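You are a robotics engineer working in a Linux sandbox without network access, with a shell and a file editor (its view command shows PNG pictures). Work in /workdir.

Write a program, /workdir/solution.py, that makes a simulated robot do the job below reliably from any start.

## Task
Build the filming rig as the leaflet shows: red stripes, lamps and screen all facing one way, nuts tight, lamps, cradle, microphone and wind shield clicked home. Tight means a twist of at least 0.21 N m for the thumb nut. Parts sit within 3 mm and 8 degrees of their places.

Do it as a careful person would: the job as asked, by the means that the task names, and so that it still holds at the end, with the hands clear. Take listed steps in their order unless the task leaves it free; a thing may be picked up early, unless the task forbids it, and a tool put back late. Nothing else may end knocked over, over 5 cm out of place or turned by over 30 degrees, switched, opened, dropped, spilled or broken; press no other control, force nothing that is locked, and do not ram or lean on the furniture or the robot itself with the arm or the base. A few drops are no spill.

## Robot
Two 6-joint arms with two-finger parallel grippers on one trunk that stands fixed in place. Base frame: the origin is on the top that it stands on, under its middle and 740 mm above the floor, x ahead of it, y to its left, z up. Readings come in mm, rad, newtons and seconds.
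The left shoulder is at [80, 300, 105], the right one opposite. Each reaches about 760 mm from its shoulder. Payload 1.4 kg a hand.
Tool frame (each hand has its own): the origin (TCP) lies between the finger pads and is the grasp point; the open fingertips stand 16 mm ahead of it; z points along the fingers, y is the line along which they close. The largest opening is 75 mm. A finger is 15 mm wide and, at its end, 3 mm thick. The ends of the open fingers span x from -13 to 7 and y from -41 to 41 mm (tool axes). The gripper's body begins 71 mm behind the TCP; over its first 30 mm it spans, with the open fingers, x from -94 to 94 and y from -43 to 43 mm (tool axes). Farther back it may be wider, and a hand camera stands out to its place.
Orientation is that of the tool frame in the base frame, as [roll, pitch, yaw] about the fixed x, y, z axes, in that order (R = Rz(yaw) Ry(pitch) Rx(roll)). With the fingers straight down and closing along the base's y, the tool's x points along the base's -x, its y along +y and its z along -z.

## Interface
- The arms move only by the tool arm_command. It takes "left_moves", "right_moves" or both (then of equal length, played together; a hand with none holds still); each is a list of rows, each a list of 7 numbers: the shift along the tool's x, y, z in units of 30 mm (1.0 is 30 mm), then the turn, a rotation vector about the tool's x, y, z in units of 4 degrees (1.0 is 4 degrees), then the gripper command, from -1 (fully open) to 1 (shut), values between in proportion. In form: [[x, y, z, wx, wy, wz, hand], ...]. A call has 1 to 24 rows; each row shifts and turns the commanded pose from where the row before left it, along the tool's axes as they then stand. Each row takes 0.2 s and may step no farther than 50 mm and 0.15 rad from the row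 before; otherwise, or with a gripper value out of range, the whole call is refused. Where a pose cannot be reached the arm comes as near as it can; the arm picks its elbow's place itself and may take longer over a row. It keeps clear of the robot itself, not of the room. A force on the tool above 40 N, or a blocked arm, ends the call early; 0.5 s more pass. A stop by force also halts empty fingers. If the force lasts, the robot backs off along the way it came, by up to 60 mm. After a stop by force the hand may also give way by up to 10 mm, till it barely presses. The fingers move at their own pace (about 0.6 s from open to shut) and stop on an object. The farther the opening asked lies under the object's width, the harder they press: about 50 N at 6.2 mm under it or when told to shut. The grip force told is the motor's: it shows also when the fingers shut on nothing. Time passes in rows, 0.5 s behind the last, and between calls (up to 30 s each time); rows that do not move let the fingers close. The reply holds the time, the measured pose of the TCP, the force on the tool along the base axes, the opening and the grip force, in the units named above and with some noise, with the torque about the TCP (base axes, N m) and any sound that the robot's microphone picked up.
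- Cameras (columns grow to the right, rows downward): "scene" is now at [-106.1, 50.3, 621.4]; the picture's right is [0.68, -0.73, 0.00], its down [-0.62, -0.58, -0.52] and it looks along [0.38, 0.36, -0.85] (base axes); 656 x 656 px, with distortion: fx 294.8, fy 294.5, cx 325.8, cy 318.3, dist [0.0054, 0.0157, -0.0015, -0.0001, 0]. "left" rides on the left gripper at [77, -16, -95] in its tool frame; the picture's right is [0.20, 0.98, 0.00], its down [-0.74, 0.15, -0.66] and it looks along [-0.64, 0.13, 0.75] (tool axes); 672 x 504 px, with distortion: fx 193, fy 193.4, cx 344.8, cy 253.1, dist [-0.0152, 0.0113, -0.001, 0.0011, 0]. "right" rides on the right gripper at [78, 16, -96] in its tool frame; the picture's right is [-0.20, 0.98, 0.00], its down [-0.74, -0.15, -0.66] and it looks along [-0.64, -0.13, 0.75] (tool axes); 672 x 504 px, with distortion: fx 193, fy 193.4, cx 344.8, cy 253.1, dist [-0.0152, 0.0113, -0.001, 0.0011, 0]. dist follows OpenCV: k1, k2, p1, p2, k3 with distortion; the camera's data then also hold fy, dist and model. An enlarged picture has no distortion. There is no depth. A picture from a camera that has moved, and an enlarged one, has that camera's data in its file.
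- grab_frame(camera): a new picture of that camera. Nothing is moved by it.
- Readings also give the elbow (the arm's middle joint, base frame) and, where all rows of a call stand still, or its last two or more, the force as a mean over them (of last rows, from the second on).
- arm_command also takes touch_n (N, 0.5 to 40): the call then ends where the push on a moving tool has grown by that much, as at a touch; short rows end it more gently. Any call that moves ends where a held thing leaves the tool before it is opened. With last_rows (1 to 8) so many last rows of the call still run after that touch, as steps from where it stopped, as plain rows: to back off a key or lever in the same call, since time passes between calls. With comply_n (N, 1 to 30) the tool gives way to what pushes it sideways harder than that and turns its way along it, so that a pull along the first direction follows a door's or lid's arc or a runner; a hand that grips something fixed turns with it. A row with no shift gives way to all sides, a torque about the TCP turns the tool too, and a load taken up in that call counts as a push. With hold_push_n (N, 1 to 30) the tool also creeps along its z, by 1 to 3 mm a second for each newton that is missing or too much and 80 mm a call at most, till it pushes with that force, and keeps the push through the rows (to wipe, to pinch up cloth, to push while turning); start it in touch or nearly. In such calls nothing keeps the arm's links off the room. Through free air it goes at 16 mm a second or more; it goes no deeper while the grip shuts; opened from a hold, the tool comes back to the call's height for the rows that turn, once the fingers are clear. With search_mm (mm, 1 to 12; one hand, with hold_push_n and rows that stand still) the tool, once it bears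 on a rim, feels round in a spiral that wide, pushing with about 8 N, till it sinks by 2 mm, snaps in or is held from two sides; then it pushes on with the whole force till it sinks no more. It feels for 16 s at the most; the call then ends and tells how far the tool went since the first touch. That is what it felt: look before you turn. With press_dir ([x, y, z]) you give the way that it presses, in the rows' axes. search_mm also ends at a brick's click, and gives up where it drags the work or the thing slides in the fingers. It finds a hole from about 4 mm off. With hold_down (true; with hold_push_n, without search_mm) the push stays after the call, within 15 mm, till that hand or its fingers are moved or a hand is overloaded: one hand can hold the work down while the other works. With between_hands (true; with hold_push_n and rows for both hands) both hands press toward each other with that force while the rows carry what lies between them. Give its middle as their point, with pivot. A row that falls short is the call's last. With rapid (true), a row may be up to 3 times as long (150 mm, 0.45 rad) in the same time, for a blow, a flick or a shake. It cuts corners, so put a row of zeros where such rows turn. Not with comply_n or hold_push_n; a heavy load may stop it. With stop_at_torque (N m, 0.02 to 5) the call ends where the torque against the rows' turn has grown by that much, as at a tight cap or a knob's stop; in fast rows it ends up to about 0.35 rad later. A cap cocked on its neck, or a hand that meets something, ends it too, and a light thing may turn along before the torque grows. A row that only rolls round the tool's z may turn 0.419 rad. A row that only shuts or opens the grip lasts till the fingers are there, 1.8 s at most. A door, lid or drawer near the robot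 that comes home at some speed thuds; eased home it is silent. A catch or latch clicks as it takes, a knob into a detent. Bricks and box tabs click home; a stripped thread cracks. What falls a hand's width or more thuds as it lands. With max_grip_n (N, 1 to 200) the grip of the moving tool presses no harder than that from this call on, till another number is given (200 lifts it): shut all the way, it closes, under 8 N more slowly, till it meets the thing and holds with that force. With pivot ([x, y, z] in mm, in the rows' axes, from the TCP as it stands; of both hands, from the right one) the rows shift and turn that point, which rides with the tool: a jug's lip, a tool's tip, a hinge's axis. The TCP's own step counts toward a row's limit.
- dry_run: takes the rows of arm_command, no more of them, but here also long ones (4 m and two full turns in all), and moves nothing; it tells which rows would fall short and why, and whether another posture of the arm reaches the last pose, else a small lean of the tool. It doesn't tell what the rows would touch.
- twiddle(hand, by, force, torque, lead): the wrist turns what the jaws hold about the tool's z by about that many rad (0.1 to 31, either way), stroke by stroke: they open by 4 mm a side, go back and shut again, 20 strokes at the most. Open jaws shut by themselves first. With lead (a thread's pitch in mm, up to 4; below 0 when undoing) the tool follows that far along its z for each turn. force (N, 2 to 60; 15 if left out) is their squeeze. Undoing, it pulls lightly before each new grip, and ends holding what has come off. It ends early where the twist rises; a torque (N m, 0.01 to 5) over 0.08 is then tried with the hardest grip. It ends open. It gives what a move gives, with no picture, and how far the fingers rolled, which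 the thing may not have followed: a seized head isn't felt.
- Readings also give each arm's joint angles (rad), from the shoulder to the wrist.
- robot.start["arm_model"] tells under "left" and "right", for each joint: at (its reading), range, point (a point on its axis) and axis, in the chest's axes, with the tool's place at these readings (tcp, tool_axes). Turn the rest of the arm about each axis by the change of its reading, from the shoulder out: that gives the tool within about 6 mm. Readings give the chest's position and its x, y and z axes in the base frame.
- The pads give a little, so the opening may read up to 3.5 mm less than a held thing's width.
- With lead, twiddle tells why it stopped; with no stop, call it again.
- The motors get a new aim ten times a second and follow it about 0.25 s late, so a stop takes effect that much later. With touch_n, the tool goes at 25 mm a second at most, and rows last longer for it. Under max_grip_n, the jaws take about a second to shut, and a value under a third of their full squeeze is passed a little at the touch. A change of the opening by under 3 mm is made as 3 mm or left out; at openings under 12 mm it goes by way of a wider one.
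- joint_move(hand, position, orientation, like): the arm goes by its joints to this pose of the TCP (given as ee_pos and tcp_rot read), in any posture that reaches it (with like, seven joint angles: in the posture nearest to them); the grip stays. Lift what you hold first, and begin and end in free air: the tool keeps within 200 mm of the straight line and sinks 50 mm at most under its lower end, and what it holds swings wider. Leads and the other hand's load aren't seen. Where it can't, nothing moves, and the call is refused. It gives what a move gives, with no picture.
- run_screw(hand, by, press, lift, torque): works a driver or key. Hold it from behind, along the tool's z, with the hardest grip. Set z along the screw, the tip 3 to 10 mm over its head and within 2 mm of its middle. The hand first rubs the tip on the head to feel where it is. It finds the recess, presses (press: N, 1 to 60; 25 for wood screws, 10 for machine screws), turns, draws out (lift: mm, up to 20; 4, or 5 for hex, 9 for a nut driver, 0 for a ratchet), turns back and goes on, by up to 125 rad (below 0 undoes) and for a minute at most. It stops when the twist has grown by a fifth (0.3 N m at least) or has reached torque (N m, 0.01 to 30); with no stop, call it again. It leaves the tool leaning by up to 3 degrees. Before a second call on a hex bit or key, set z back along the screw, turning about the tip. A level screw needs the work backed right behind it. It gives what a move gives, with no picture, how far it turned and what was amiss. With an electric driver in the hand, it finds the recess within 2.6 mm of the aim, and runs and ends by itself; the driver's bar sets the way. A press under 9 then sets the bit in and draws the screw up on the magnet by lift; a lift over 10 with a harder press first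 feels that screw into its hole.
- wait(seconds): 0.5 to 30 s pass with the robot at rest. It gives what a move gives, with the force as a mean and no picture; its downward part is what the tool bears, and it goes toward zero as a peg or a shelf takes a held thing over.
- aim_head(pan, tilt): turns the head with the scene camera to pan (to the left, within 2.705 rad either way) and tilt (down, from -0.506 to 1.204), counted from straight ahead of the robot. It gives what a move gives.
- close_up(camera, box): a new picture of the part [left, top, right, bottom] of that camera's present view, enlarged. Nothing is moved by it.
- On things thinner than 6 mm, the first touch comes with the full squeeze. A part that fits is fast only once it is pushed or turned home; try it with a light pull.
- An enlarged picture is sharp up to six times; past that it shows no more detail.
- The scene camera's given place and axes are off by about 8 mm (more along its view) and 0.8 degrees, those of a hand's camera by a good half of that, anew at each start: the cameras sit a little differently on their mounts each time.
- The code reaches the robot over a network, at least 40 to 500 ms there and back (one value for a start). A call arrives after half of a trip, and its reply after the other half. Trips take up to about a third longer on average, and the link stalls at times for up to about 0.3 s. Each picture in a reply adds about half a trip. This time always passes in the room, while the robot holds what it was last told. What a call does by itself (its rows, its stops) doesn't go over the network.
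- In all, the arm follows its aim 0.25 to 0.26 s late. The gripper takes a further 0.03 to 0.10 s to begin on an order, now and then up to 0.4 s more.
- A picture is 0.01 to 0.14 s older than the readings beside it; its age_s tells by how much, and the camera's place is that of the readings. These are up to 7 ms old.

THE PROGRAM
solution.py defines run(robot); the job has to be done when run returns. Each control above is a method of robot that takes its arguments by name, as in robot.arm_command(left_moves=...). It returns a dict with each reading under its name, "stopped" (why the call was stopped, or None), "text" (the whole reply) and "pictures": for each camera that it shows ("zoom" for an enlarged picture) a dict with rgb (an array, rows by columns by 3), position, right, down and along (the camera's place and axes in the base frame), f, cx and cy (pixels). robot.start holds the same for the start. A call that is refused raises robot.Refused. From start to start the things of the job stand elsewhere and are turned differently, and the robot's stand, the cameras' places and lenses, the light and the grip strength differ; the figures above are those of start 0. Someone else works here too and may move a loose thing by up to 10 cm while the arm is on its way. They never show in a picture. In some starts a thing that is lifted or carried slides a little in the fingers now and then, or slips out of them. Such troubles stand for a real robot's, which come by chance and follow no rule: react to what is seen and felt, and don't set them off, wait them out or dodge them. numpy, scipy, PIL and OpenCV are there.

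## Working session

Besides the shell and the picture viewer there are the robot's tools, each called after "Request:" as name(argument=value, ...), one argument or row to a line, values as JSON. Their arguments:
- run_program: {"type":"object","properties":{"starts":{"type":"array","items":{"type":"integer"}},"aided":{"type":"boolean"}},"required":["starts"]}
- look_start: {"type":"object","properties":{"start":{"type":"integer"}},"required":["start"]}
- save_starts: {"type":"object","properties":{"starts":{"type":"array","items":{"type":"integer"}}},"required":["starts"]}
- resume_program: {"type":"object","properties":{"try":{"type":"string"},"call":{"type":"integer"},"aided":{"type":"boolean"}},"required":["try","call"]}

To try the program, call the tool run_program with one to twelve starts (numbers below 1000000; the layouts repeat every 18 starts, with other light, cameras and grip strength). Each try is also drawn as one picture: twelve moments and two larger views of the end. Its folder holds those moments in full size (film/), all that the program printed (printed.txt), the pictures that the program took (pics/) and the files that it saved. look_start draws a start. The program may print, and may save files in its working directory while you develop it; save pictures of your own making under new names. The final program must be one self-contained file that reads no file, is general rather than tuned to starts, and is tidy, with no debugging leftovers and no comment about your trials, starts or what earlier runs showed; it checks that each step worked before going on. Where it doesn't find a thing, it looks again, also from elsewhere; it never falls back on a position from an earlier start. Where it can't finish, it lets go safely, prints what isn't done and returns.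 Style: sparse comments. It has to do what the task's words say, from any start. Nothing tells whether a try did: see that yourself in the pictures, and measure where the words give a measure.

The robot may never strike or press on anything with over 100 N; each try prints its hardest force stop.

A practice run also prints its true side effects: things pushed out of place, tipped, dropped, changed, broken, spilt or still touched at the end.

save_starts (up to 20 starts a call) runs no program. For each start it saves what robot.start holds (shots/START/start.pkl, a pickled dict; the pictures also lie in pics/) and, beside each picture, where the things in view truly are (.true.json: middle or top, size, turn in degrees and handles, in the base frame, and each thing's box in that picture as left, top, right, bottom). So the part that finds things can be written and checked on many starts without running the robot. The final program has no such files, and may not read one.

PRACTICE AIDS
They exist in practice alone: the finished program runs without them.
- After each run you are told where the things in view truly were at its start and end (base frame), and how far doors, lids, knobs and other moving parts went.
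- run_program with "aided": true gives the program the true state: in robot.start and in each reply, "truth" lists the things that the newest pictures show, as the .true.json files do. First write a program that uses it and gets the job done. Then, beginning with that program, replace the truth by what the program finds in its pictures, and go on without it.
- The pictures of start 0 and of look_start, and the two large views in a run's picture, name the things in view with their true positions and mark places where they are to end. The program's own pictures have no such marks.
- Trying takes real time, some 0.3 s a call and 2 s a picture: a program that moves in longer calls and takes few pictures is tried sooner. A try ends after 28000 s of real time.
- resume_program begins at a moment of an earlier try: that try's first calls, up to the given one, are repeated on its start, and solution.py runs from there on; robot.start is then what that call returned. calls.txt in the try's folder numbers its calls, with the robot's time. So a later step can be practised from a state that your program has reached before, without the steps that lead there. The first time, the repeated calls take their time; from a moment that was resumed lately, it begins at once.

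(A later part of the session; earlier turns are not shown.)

```bash
cd /workdir && cp old/core_036.py solution.py; sed -n '/before battery/,$p' runs/038_start2036/dev.txt | grep -v "agreement" | cut -c1-250 | sed 's/set_in\///; s/install\///' | head -130
```

```text
== [214] t=376 before battery
  [216] t385 pick/approach/travel at [166.  13. 142.] F [ 1. -0.  1.] gap 27.4 0.0
  [217] t387 pick/approach/travel at [167.  12.  91.] F [ 1.  0. -0.] gap 27.4 0.2
      learn q [ 69.1   3.9 106.   49.1  85.6 -17.5] target-q [ 0.1  0.4  0.3 -0.2 -0.1 -0. ] trim [-0.5  0.2 -2.3] [ 0.3  0.1 -0.1] sags False
   [219] fit lamp tray+5 0.77 moved [-0.6 -0.9  0.1] 0.2deg 0.4s
  [220] t390 pick/move/follow at [165.  13.  79.] F [ 0. -3.  1.] gap 27.4 0.0
      learn q [ 69.4   4.9 107.7  47.4  85.5 -17.5] target-q [-0.  -0.1  0.2 -0.4 -0.2  0. ] trim [-0.7 -0.3 -2.4] [ 0.1  0.2 -0.1] sags False
   [222] fit lamp tray+5 0.82 moved [-0.  -0.4  0.4] 0.1deg 0.3s
  [223] t393 seize/move/follow at [164.  12.  61.] F [-0.  2. -0.] gap 27.4 0.0
      learn q [ 69.5   5.5 111.3  42.9  85.3 -17.3] target-q [ 0.  -0.   0.1 -0.2  0.1 -0.1] trim [-0.4 -0.5 -2.7] [-0.   0.1 -0.2] sags False
   [225] fit lamp tray+5 0.81 moved [-0.  -0.1  0.1] 0.1deg 0.3s
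  [226] t396 settle/move/follow at [165.  12.  56.] F [ 0. -0.  0.] gap 27.4 0.0
      learn q [ 69.5   5.7 112.1  41.9  85.3 -17.3] target-q [ 0.1  0.   0.  -0.1  0.1  0. ] trim [-0.4 -0.6 -2.8] [ 0.   0.  -0.2] sags False
  [228] t399 pick/seize/grip at [164.  12.  56.] F [ 1. -0.  2.] gap 11.1 58.7
  [229] t401 rise/move/follow at [164.  13.  87.] F [ 0.  1. -2.] gap 11.1 59.0
      learn q [ 69.5   4.8 105.9  49.5  85.3 -17.4] target-q [ 0.1 -0.5 -0.3  0.2  0.2  0.1] trim [ 0.3 -0.5  3.2] [-0.4 -0.2  0.1] sags False
   [231] fit battery+0 0.68 moved [ 0.1  0.  -0.1] 0.2deg 0.2s
  [233] t410 approach/travel at [157. 161. 238.] F [2. 0. 1.] gap 11.1 58.5 OFF [ 1.9 -7.1 58.4] [-4.9 -2.3 -0.2]
      learn q [ 52.9 -21.7  93.2  85.6  80.2 -36.9] target-q [0.5 0.1 0.7 0.9 1.  0.3] trim [-1.   2.8 -0.1] [1.  0.  0.2] sags False OFF [ 1.9 -7.  58.4]
   [235] fit base+4 0.75 moved [0.1 1.  0.3] 0.1deg 0.3s
   [235] fit battery+0 0.77 moved [-0.   0.1 -0.2] 0.2deg 0.1s
  [236] t413 line_up/move/follow at [162. 162. 226.] F [-1.  0. -1.] gap 11.1 58.9 OFF [ 3.5 -2.8 45.7] [-1.7 -1.5  0.3]
      learn q [ 52.4 -19.7  94.8  85.6  80.9 -37.5] target-q [ 0.  -0.1  0.2  0.8 -0.3 -0.2] trim [-3.   4.5 -0.9] [ 1.3  0.5 -0. ] sags False OFF [ 3.5 -2.9 45.7]
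   [238] fit base+4 0.78 moved [-0.1  0.3  0.2] 0.0deg 0.2s
   [238] fit battery+0 0.75 moved [ 0.  -0.2  0. ] 0.2deg 0.2s
  [239] t417 line_up/move/follow at [161. 161. 222.] F [ 0.  0. -2.] gap 11.1 59.5 OFF [ 2.7 -3.1 42.1] [-0.9 -0.6 -0.2]
      learn q [ 52.7 -19.2  95.1  85.6  81.  -37.3] target-q [ 0.1 -0.1  0.   0.8  0.   0.3] trim [-4.8  6.5 -1.1] [1.7 0.8 0.1] sags False OFF [ 2.9 -3.2 42.1]
   [241] fit base+4 0.71 moved [ 0.1 -0.1  0. ] 0.0deg 0.3s
   [241] fit battery+0 0.74 moved [ 0.  -0.1 -0. ] 0.1deg 0.2s
  [242] t421 line_up/move/follow at [160. 162. 220.] F [ 0.  0. -1.] gap 11.1 58.8 OFF [ 1.  -1.8 39.5] [-0.4 -0.4 -0.2]
      learn q [ 53.2 -19.2  95.7  85.7  81.1 -37.1] target-q [-0.3  0.2 -0.3  0.7 -0.2  0. ] trim [-5.3  7.6 -1. ] [2.  1.2 0.3] sags False OFF [ 1.2 -1.9 39.6]
  [244] t423 line_up/move/follow at [160. 162. 220.] F [ 1. -0. -0.] gap 11.1 59.0 OFF [ 1.1 -1.9 39.6] [-0.4 -0.4 -0.3]
      learn q [ 53.1 -19.1  95.7  85.7  81.  -37.2] target-q [-0.2  0.2 -0.3  0.6 -0.1  0.1] trim [-5.8  8.7 -0.8] [2.2 1.4 0.5] sags False OFF [ 1.1 -1.9 39.5]
  [246] t425 line_up/move/follow at [160. 163. 219.] F [-0. -1. -1.] gap 11.1 59.2 OFF [ 1.2 -1.  38.4] [-0.1 -0.4  0.1]
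      learn q [ 53.1 -19.1  95.9  85.7  81.2 -36.8] target-q [-0.2  0.1 -0.5  0.6 -0.2 -0.2] trim [-6.1  9.5  0.2] [2.3 1.6 0.4] sags False OFF [ 0.8 -1.1 38.4]
  [248] t427 line_up/move/follow at [159. 162. 219.] F [ 1. -0.  0.] gap 11.1 58.7 OFF [ 0.8 -1.1 38.4] [-0.1 -0.3  0. ]
      learn q [ 53.1 -19.1  95.9  85.7  81.2 -36.8] target-q [-0.2  0.1 -0.5  0.6 -0.2 -0.2] trim [-6.4 10.3  1.3] [2.4 1.8 0.4] sags False OFF [ 0.8 -1.1 38.4]
  [250] t431 lower/move/follow at [154. 169. 209.] F [-0. -0.  2.] gap 11.1 58.2 OFF [-5.4  6.9 28.1] [1.3 0.9 0.2]
  [251] t432 lower/move/follow at [152. 169. 206.] F [ 1. -0. 11.] gap 11.1 59.3 OFF [-6.9  5.1 25.6] [-0.4 -0.1  0.3]
  [252] t437 lower2/lower/follow at [153. 169. 207.] F [-1. -1. 10.] gap 11.1 59.1 OFF [-5.5  5.9 26. ] [-0.1 -0.   0.4]
  [253] t441 lower2/lower/follow at [153. 169. 206.] F [-0. -1. 10.] gap 11.1 58.9 OFF [-5.5  6.  25.9] [ 0.  -0.1  0.4]
  [254] t445 lower2/lower/follow at [154. 170. 207.] F [0. 0. 9.] gap 11.1 58.7 OFF [-4.7  6.3 26.7] [-0.  -0.2  0.4]
   LOWER False
  [255] t447 line_up/move/follow at [157. 165. 221.] F [-1.  1. -2.] gap 11.1 59.3 OFF [-0.9  1.3 40.7] [-0.8 -0.8  0.5]
      learn q [ 53.1 -20.4  96.3  85.7  81.4 -36.4] target-q [-0.3  0.5 -1.4  0.7 -0.4 -0.8] trim [-5.8  9.7  4.4] [2.1 1.8 0. ] sags False OFF [-0.8  1.3 40.7]
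   [257] fit base+4 0.72 moved [0.6 0.2 0.4] 0.1deg 0.2s
   [257] fit battery+0 0.73 moved [0.  0.1 0. ] 0.1deg 0.1s
  [258] t450 line_up/move/follow at [158. 165. 220.] F [-1.  0. -2.] gap 11.1 59.2 OFF [-0.3  1.4 39.6] [-0.7 -0.9  0.1]
      learn q [ 53.  -20.4  96.3  85.6  81.4 -36.9] target-q [-0.3  0.6 -1.   0.5 -0.5 -0.4] trim [-5.3  8.8  6. ] [ 2.1  2.  -0.2] sags False OFF [-0.3  1.5 39.7]
   [260] fit base+4 0.75 moved [-0.   0.2  0.1] 0.0deg 0.2s
   [260] fit battery+0 0.73 moved [ 0.  0. -0.] 0.0deg 0.1s
  [261] t454 line_up/move/follow at [157. 165. 220.] F [-0.  0. -1.] gap 11.1 59.4 OFF [-0.5  1.  39.7] [-0.7 -0.9  0. ]
      learn q [ 53.  -20.4  96.3  85.6  81.4 -37. ] target-q [-0.3  1.4 -1.   0.8 -0.4 -0.3] trim [-4.2  7.8  5.7] [ 2.6  2.6 -0.2] sags False OFF [-0.5  1.  39.8]
  [263] t456 line_up/move/follow at [159. 163. 220.] F [-2.  0. -2.] gap 11.1 59.0 OFF [ 0.6 -0.9 39.1] [-0.5 -0.4 -0.2]
      learn q [ 52.7 -19.6  95.9  85.7  81.  -37.4] target-q [-0.   0.5 -0.6  0.7  0.   0.1] trim [-4.5  8.2  6.2] [ 2.9  2.9 -0.1] sags False OFF [ 0.7 -1.  39.1]
  [265] t459 line_up/move/follow at [159. 163. 220.] F [-0.  0. -2.] gap 11.1 59.5 OFF [ 0.7 -1.  39.1] [-0.5 -0.4 -0.2]
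      learn q [ 52.7 -19.5  95.9  85.7  81.  -37.4] target-q [-0.   0.5 -0.6  0.7  0.   0.1] trim [-4.7  8.5  6.5] [3.3 3.2 0. ] sags False OFF [ 0.7 -1.  39.2]
  [267] t461 line_up/move/follow at [159. 162. 219.] F [-1.  0. -1.] gap 11.1 58.8 OFF [ 0.8 -1.5 38.7] [-0.4 -0.3 -0.3]
      learn q [ 52.8 -19.3  95.9  85.6  81.  -37.4] target-q [-0.1  0.3 -0.6  0.7  0.   0.1] trim [-5.   9.4  7.3] [3.6 3.4 0.2] sags False OFF [ 0.8 -1.5 38.7]
  [269] t464 lower/move/follow at [155. 167. 209.] F [ 0. -1. -1.] gap 11.1 59.3 OFF [-4.4  4.6 28.8] [1.2 1.2 0.3]
  [270] t466 lower/move/follow at [153. 168. 207.] F [ 0. -0.  8.] gap 11.1 58.9 OFF [-5.8  5.  26.3] [0.2 0.6 0.3]
  [271] t470 lower2/lower/follow at [154. 168. 207.] F [-1. -0.  6.] gap 11.1 58.7 OFF [-5.8  4.7 26.6] [0.5 0.9 0.2]
  [272] t474 lower2/lower/follow at [154. 168. 207.] F [ 0. -1.  6.] gap 11.1 58.8 OFF [-5.6  4.7 26.3] [0.6 0.7 0.4]
  [273] t478 lower2/lower/follow at [154. 169. 207.] F [-1. -0.  7.] gap 11.1 59.2 OFF [-5.6  5.7 26.5] [0.3 0.8 0.3]
   LOWER False
  [275] t481 line_up/move/follow at [159. 163. 222.] F [ 1. -1.  2.] gap 11.1 59.0 OFF [ 1.4 -1.1 41.7] [-1.1 -1.1  0.2]
Trouble with the battery: a pose is out of reach.
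  [276] t482 rise/move/follow at [161. 160. 235.] F [ 0.  0. -2.] gap 11.1 58.8 OFF [ 5.3 -6.  55.1] [-3.5 -3.   0.4]
      learn q [ 52.9 -20.6  93.   85.6  81.5 -36.6] target-q [-0.2 -0.4 -0.3  0.8 -0.3 -0.4] trim [-1.5  1.9  1.3] [-0.1  0.1 -0.2] sags False OFF [ 5.4 -5.8 55. ]
  [279] t486 approach/travel at [157. 165. 237.] F [ 0. -1.  1.] gap 11.1 59.5 OFF [ 1.5 -2.8 56.4] [-4.7 -3.4  0. ]
      learn q [ 52.7 -22.6  93.9  85.6  80.9 -37.2] target-q [-0.1  0.3  0.2  0.8  0.  -0.1] trim [-2.5  3.6 -0.6] [ 0.7  0.6 -0.2] sags False OFF [ 1.5 -2.8 56.4]
   [281] fit base+4 0.77 moved [-0.4 -0.2 -0.3] 0.3deg 0.2s
   [281] fit battery+0 0.75 moved [-0.   0.1 -0.1] 0.2deg 0.1s
  [282] t490 line_up/move/follow at [158. 163. 226.] F [ 0. -0.  1.] gap 11.1 59.4 OFF [ 0.1 -2.4 45.5] [-2.2 -1.3 -0.4]
      learn q [ 52.4 -20.6  95.2  85.6  80.3 -37.7] target-q [ 0.1  0.5 -0.3  0.8  0.5  0.3] trim [-2.7  5.  -1.3] [1.4 0.9 0.1] sags False OFF [-0.  -2.4 45.6]
   [284] fit base+4 0.71 moved [ 0.6 -0.1  0.2] 0.1deg 0.2s
   [284] fit battery+0 0.75 moved [-0.  -0.1  0.1] 0.1deg 0.1s
  [285] t494 line_up/move/follow at [159. 163. 223.] F [2. 1. 0.] gap 11.1 59.0 OFF [ 0.8 -1.6 42.9] [-1.4 -0.7 -0.1]
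      learn q [ 52.4 -20.   95.3  85.7  80.5 -37.7] target-q [0.3 0.1 0.1 0.5 0.3 0.2] trim [-3.8  6.4 -2.1] [1.9 1.1 0.1] sags False OFF [ 1.1 -2.2 43. ]
   [287] fit base+4 0.65 moved [ 0.  -0.   0.1] 0.0deg 0.2s
   [287] fit battery+0 0.74 moved [-0. -0.  0.] 0.0deg 0.1s
  [288] t497 line_up/move/follow at [159. 163. 218.] F [ 1. -1. -0.] gap 11.1 59.2 OFF [ 0.7 -0.2 37.6] [ 0.1 -0.4 -0.1]
      learn q [ 53.  -19.3  96.1  85.7  81.2 -37.2] target-q [-0.2  0.1 -0.7  0.7 -0.3 -0.1] trim [-4.3  7.  -0.5] [1.9 1.3 0.1] sags False OFF [ 0.5 -0.2 37.6]
  [291] t500 line_up/move/follow at [160. 162. 218.] F [ 1.  1. -0.] gap 11.1 58.9 OFF [ 1.6 -1.2 37.3] [-0.1 -0.5  0. ]
Trouble with the battery: a pose is out of reach.
Traceback (most recent call last):
  File "solution.py", line 27, in run
    B.install(seat,tries=2 if k==12 else 4); checkpoint(B,f'{k} {seat.body.kind} done')
    ~~~~~~~~~^^^^^^^^^^^^^^^^^^^^^^^^^^^^^^
  File "/workdir/core.py", line 2036, in install
    raise Trouble(f"the {body.kind} cannot be set in")
core.Trouble: the battery cannot be set in

} done')
    ~~~~~~~~~^^^^^^^^^^^^^^^^^^^^^^^^^^^^^^
  File "/workdir/core.py", line 2036, in install
    raise Trouble(f"the {body.kind} cannot be set in")
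core.Trouble: the battery cannot be set in
```

```bash
cd /workdir && grep -n "out of reach\|REFUSED\|Trouble\|LOWER\|STOP\|leant" runs/038_*/dev.txt | cut -c1-330 | sed 's/runs\/038_start//; s/dev.txt://' | head -70
```

```text
2014/271:  [242] t361 set_in/approach/travel at [194. 267. 179.] F [ 4. -5.  3.] gap 53.5 49.4 OFF [-2.9  2.1 22. ] [ 2.1  4.3 -0.2] the left forearm leant on something, up to 21 N
2014/275:  [245] t364 line_up/move/follow at [196. 265. 168.] F [ 9. -2.  6.] gap 53.5 50.0 OFF [ 0.1 -0.4 11. ] [1.4 3.7 0.9] the left forearm leant on something, up to 35 N hardest press of base, trunk or arm so far: 35 N
2014/279:   [248] STOP stopped in row 1 (left hand): the arm was blocked (forearm on something outside); the commanded pose is now the measured one
2014/280:  [249] t368 line_up/move/follow at [196. 264. 161.] F [ 0.  2. -1.] gap 53.5 49.9 OFF [-0.6 -0.3  4. ] [2.5 5.1 0.5] the left forearm leant on something, up to 6 N hardest press of base, trunk or arm so far: 43 N stops so far: 1
2014/281:Trouble with the lamp: stopped in row 1 (left hand): the arm was blocked (forearm on something outside); the commanded pose is now the measured one.
2014/284:  [253] t372 set_in/approach/travel at [195. 266. 180.] F [ 3. -2.  2.] gap 53.5 50.0 OFF [-0.4  0.3 22.5] [1.4 2.9 0.1] the left forearm leant on something, up to 11 N hardest press of base, trunk or arm so far: 43 N stops so far: 1
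2014/288:  [256] t376 line_up/move/follow at [188. 269. 181.] F [-1. -1.  2.] gap 53.5 49.3 OFF [-1.1  1.5 22.7] [-0.8 -1.6  0. ] the left forearm leant on something, up to 18 N hardest press of base, trunk or arm so far: 43 N stops so far: 1
2018/299:Trouble with the battery: a pose is out of reach.
2018/327:   LOWER False
2018/329:Trouble with the battery: a pose is out of reach.
2018/335:    raise Trouble(f"the {body.kind} cannot be set in")
2018/336:core.Trouble: the battery cannot be set in
2018/341:    raise Trouble(f"the {body.kind} cannot be set in")
2018/342:core.Trouble: the battery cannot be set in
2033/274:   LOWER True
2033/288:   LOWER True
2033/302:   LOWER True
2036/286:   LOWER False
2036/308:   LOWER False
2036/310:Trouble with the battery: a pose is out of reach.
2036/328:Trouble with the battery: a pose is out of reach.
2036/334:    raise Trouble(f"the {body.kind} cannot be set in")
2036/335:core.Trouble: the battery cannot be set in
2036/340:    raise Trouble(f"the {body.kind} cannot be set in")
2036/341:core.Trouble: the battery cannot be set in
2037/296:   [259] REFUSED joint_move it found no way there; nothing moved
2037/297:  [259] t381 set_in/move/follow at [194. 260. 148.] F [-2. -3. 23.] gap 53.6 58.6 OFF [-6.5 -0.3 -8.1] [ 0.3  2.1 -0.9] left hand out of reach, approached as far as the arm can: row 1 (row 1: the arm would meet the robot's body; short by 7.0 mm and 0.035 rad)
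2037/300:Trouble with the lamp: a pose is out of reach.
2054/285:   LOWER False
2054/301:   LOWER False
2054/303:Trouble with the battery: a pose is out of reach.
2054/331:   LOWER False
2054/347:   LOWER False
2054/369:   LOWER False
2054/391:   LOWER False
2054/392:Trouble with the battery: it does not go in.
2054/398:    raise Trouble(f"the {body.kind} cannot be set in")
2054/399:core.Trouble: the battery cannot be set in
2054/404:    raise Trouble(f"the {body.kind} cannot be set in")
2054/405:core.Trouble: the battery cannot be set in
```

```bash
cd /workdir && ls && wc -l src/*.py && cat src/55*.py
```

```text
__pycache__
build.sh
bundle.pkl
bundle.py
cams.pkl
core.py
dev.py
devlib.py
ed.py
fallen.py
find_t.py
fing.pkl
geo.py
kin.py
knock.py
lay.py
mkres.sh
old
ov.py
ph.py
pics
plan_t.py
pv.py
rd.py
rep.py
rest_t.py
runs
sheet.py
shots
solution.py
sp.py
src
st.py
start0
stiff.py
t1.py
t10.py
t11.py
t12.py
t13.py
t14.py
t15.py
t16.py
t17.py
t18.py
t19.py
t2.py
t20.py
t21.py
t3.py
t4.py
t5.py
t6.py
t7.py
t8.py
t9.py
tr.py
tru.py
up.py
upv.py
viz.py
    81 src/10_math.py
   164 src/20_shape.py
   133 src/25_models.py
   155 src/30_vision.py
    84 src/40_arm.py
   228 src/50_world.py
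   292 src/55_motion.py
   167 src/60_eye.py
   268 src/65_grasp.py
   106 src/66_scan.py
   271 src/68_scene.py
   481 src/70_task.py
  2430 total


class Trouble(Exception):
    """A step that did not work."""


class Lost(Trouble):
    """A thing that no search has found."""


def tool_pose(point, heading, tilt):
    """Fingers down, leaning by tilt toward the heading; the camera is on the side behind."""
    return frame(point, rot(EZ * heading * DEG) @ rot(-EY * tilt * DEG) @ np.diag([-1.0, 1, -1]))


def cloud(bodies, T):
    """Points on the skin of some bodies, in the frame T."""
    return np.vstack([apply(inv(T) @ b.pose, b.shape.skin) for b in bodies])


class Obstacles:
    def __init__(self, bodies, T=frame()):
        self.items = []
        for b in bodies:
            corners = apply(inv(T), b.corners)
            self.items.append((inv(b.pose) @ T, b.shape, corners.min(0), corners.max(0)))

    def gap(self, points, most=20.0, table=True):
        """The least distance of some points from these bodies and the table."""
        lo, hi = points.min(0), points.max(0)
        most = min(most, lo[2]) if table else most
        for T, shape, low, high in self.items:
            reach = max(most, 0)
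            if (lo < high + reach).all() and (hi > low - reach).all():
                near = ((points > low - reach) & (points < high + reach)).all(1)
                most = min(most, shape.distance(apply(T, points[near]), reach))
        return most


class Arm(Limb):
    """Moves a tool to true poses, as far as the arm's errors are known.

    The joints are springs, so the arm presses by aiming its joints past a target posture.
    """
    STIFFNESS = np.array([80.0, 80, 80, 10, 10, 10])

    def __init__(self, robot, world, side):
        super().__init__(world, Chain(robot.start, side), side)
        self.robot, self.hand, self.width, self.grasp, self.heard, self.sags = robot, -1.0, 0, None, "", False
        self.take(robot.start)
        self.rest()
        self.home = tool_pose(self.chain.foot + (350, 0, 150), 0, 10)
        self.errand, self.snags = self.pose, []     # the pose it last set out for, and those that have led to trouble

    @property
    def pose(self):
        return self.tool.pose

    @property
    def holds(self):
        return self.squeeze > 1.5 and self.gap > 0.4 * self.width > 0

    def bearing(self, point):
        return np.arctan2(*(point - self.chain.foot)[1::-1]) / DEG

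    def rest(self):
        """Takes it that the command is where the tool is."""
        self.aim, self.target, self.trim, self.lead = self.read, self.q, np.zeros(6), np.zeros(6)

    def take(self, reply):
        self.reply, self.read, self.gap = reply, pose_in(reply, self.side), reply[self.side + "_finger_gap"]
        self.squeeze = reply[self.side + "_grasp_force"]
        self.heard += str(reply.get("heard", ""))
        self.update(self.read, reply[self.side + "_joint angles"])
        self.open_to(self.gap)
        self.settled = False

    def pause(self):
        """Reads the arm anew once it has stopped creeping."""
        if not self.settled:
            self.take(self.robot.wait(seconds=0.5))
            self.settled = True

    def rows(self, poses):
        """The rows that lead the command through some poses."""
        for start, end in pairwise([self.aim, *poses]):
            twist = between(start, end)
            n = int(max(norm(twist[:3]) / 48, norm(twist[3:]) / 0.145)) + 1
            for a, b in pairwise(twisted(start, twist * k / n, start[:3, 3]) for k in range(n + 1)):
                step = inv(a) @ b
                yield [float(v) for v in (*step[:3, 3] / 30, *rotvec(step[:3, :3]) / (4 * DEG), self.hand)]

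    def play(self, postures, **options):
        """Runs through postures. Rows that end far above a sagging tool count as blocked, so it goes by the joints."""
        poses = [twisted(T, self.trim, T[:3, 3]) for T in self.chain.forward(np.reshape(postures, (-1, 6)))[0]]
        while self.sags and not options and poses and self.command(poses[:4][-1]):
            self.check(self.reply["stopped"])
            poses = poses[4:]
        rows, self.aim = list(self.rows(poses)), [self.aim, *poses][-1]
        for i in range(0, len(rows), 24):
            try:
                self.take(self.robot.arm_command(**{self.side + "_moves": rows[i:i + 24]}, **options))
                cut_short = "out of reach" in self.reply["text"]
                self.check(self.reply["stopped"] or cut_short and "a pose is out of reach")
            except self.robot.Refused as refusal:
                self.check(f"refused: {refusal}")

    def check(self, stopped):
        miss = between(self.aim, self.read)
        self.sags |= bool(self.width and -50 < miss[2] < -max(17, 2 * norm(miss[:2])))
        if reason := "it has slipped out" if self.width and not self.holds else stopped:
            self.rest()
            self.sync()
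            raise Trouble(reason)

    def command(self, pose):
        """Sets the robot's command to a pose, by a move of the joints, unless that is refused."""
        angles = Rotation.from_matrix(pose[:3, :3]).as_euler("xyz")
        with suppress(self.robot.Refused):
            self.take(self.robot.joint_move(hand=self.side, position=pose[:3, 3].tolist(), orientation=angles.tolist(),
                                            like=list(self.reply[self.side + "_joint angles"])))
            self.aim = pose
            return True

    def sync(self):
        """Sets the robot's command to the aim anew, since rows only count from the command."""
        self.command(self.aim)

    def aim_fingers(self, gap):
        self.hand = float(np.clip(1 - gap / 37.5, -1, 1))

    def grip(self, gap, width=0, force=200):
        """Sets the opening; a width is that of a part to be held. A light grip is slow to shut."""
        self.aim_fingers(gap)
        self.width, self.sags = 0, False
        with suppress(Trouble):
            self.play([self.target + self.lead] * (1 if force == 200 else 18), max_grip_n=force)
        self.width, self.trim = width, np.zeros(6)

    def twist(self, axis, point):
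        """The torque in N m that the joints' springs bring to bear about an axis; friction takes some."""
        turned = twisted(self.tool_at(self.target), np.r_[0, 0, 0, axis * DEG], point)
        way = (self.joints_for(turned, self.target)[0] - self.target) / DEG
        return self.STIFFNESS * (self.target + self.lead - self.q) @ way

    def lead_for(self, q, push, at=None):
        """How far the joints have to aim past postures for the tool to press down at a point with a force."""
        T, points, axes = self.chain.forward(q + self.bend(q))
        return (np.cross((T[:3, 3] if at is None else at) - points, -EZ * push / 1000) * axes).sum(-1) / self.STIFFNESS

    def follow(self, poses, push=0.0, at=None, **options):
        """Goes through poses close to each other, and ends pressing down at a point with a force."""
        q = self.joints_for(poses, self.target)
        if not np.isfinite(q).all():
            raise Trouble("a pose is out of reach")
        lead = self.lead_for(q[-1], push, at)
        steps = max(len(q), int(np.abs(lead - self.lead).max() / (2 * DEG)) + 1)
        q = q[np.minimum(np.arange(steps), len(q) - 1)] + np.linspace(self.lead, lead, steps + 1)[1:]
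        self.target, self.lead = q[-1] - lead, lead
        self.play(q, **options)

    def move(self, goal, step=10.0, **options):
        start = self.tool_at(self.target)
        twist = between(start, goal)
        n = int(max(norm(twist[:3]) / step, norm(twist[3:]) / (step * 0.006))) + 1
        self.follow([twisted(start, twist * (k + 1) / n, start[:3, 3]) for k in range(n)], **options)

    def learn(self, most=14.0):
        """Makes up, from the next move on, for what sag and friction have left of a free move."""
        self.pause()
        miss = between(self.read, self.chain.forward(self.target)[0])
        if norm(miss[:3]) > most:
            raise Trouble("something is in the hand's way")
        self.trim = self.trim + 0.7 * miss

    def settle(self, goal, within=0.6, tries=3):
        for _ in range(tries):
            self.move(goal)
            self.learn()
            if norm(between(self.pose, goal)[:3]) < within:
                break

    def travel(self, goal, wary=False):
        """Goes by the joints to a pose, around all that is known to stand in the way."""
        end, self.errand = self.joints_for(goal)[0], goal
        if self.chain.room(end) < 0:
            raise Trouble("a pose is out of reach")
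        berths = [(35, 0.4), (35, 0.12)] * (wary or self.side == "right") + [(22, 0.4), (14, 0.12)]
        if not (path := next(filter(None, (self.route(self.q, end, *berth) for berth in berths)), None)):
            raise Trouble("there is no clear way for the arm")
        legs = [[]]
        for a, b in pairwise(path):
            n = int(1.5 * self.length(a, b) / 36) + 2
            if len(legs[-1]) + n > 24:
                legs.append([])
            t = np.arange(1, n + 1) / n
            legs[-1] += list(a + np.outer(t * t * (3 - 2 * t), b - a))
        self.sync()
        self.target, self.lead = end, np.zeros(6)
        for leg in filter(len, legs):
            self.play(leg)
        self.learn(30)

    def rise(self, by):
        goal = shifted(self.pose, by * EZ)
        self.move(self.leaned(goal, goal[:3, 3]), step=6)

    def draw_back(self, by):
        self.move(self.pose @ frame(-by * EZ), step=6)

    def leaned(self, pose, pivot, axis=None, room=1.5):
        """The pose, leaned outward about a point as far as the wrist needs to reach it."""
        outward = np.cross(pose[:3, 3] - self.chain.foot, EZ)
        axis = unit(outward if axis is None else axis * (axis @ outward))
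        poses = [twisted(pose, np.r_[0, 0, 0, axis * lean * DEG], pivot) for lean in np.r_[0:6:0.5, 6:25]]
        rooms = self.chain.room(self.joints_for(poses))
        return poses[np.argmax(rooms >= min(room, rooms.max()))]

    @cache
    def opened(self, gap):
        """The bare hand at an opening, in the tool's frame: points on its skin, and its solids."""
        hand = [self.tool, self.camera, *self.fingers]
        self.open_to(min(75, gap))
        points, solids = cloud(hand, self.pose), Obstacles(hand, self.pose)
        self.open_to(self.gap)
        return points, solids

    def surroundings(self):
        """Points on the hand, as it is and as it is to open, and on its load, in the tool's frame; and all else."""
        carried = self.world.family(self.tool)
        points = cloud(carried, self.pose)
        if (gap := 37.5 * (1 - self.hand)) > self.gap + 5:
            points = np.vstack([points, self.opened(round(gap))[0]])
        return points, Obstacles([b for b in self.world.known() if b not in carried] + self.world.stand_ins())

    def clearance(self, pose):
        points, room = self.surroundings()
        return room.gap(apply(pose, points))

    def length(self, a, b):
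        """How far the tool goes between two postures, with a turn of one radian as 260 mm."""
        T = self.chain.forward(np.linspace(a, b, 9))[0]
        turns = norm(rotvec(T[1:, :3, :3] @ T[:-1, :3, :3].swapaxes(1, 2)), axis=1)
        return 8 * max(norm(np.diff(T[:, :3, 3], axis=0), axis=1).max(), 260 * turns.max())

    def above(self, q):
        """Ways up or back from a posture, each a list of postures; the tool leans out where it must."""
        T = self.tool_at(q)
        out = unit((T[:3, 3] - self.chain.foot) * (1, 1, 0))
        backs = self.joints_for([T @ frame(-back * EZ) for back in (60, 120)], q)
        backs = [[b] for b in backs[self.chain.room(backs) > 1]]
        ways = [[]]
        for rise in (20, 50, 90, 140, 200):
            poses = [twisted(T, np.r_[rise * EZ + away * out, np.cross(out, EZ) * lean * DEG], T[:3, 3])
                     for away, lean in ((0, 0), (0, 8), (15, 8), (0, 16), (25, 16), (10, 25), (50, 25), (30, 35), (80, 35), (80, 50))]
            found = self.joints_for(poses, q)
            found = found[(self.chain.room(found) > 1) & (self.chain.self_gap(found) > 4)]
            if len(found):
                ways += [way + [found[0]] for way in ways[:3]]
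        return ways + backs + [back + way for back in backs for way in ways[1:] if len(way) == 1][-3:]

    def route(self, start, end, margin, slope):
        """A short way that keeps a margin; from a tight end the gap has to grow with a slope."""
        points, room = self.surroundings()
        ends = self.tool_at(np.array([start, end]))
        tight = np.array([room.gap(apply(T, points), margin + 6) for T in ends]) - 2.5

        @cache
        def slack(a, b):
            q = np.linspace(a, b, int(self.length(a, b) / 10) + 2)
            least = min(0, self.chain.self_gap(q).min() - min(2, self.chain.self_gap(np.array([start, end])).min()))
            for T in self.tool_at(q):
                away, gap = norm(ends[:, :3, 3] - T[:3, 3], axis=1), room.gap(apply(T, points), margin)
                least = min(least, gap - min(margin, *(tight + slope * away)) if gap > min(0, *tight + 1) else -7)
                if least < -6:
                    break
            return least

        paths = [[start, *up, *down[::-1], end] for up in self.above(start) for down in self.above(end)]
        paths.sort(key=lambda path: norm(np.diff(path, axis=0) * (1, 1, 1, 0.6, 0.4, 0.2), axis=1).sum() + 0.05 * len(path))
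        best = -6, None
        for path in paths:
            least = 0
            for a, b in sorted(pairwise(map(tuple, path)), key=lambda leg: norm(np.subtract(*leg))):
                least = min(least, slack(a, b))
                if least <= best[0]:
                    break
            if least > best[0]:
                best = least, path
            if least == 0:
                break
        return best[1]
```

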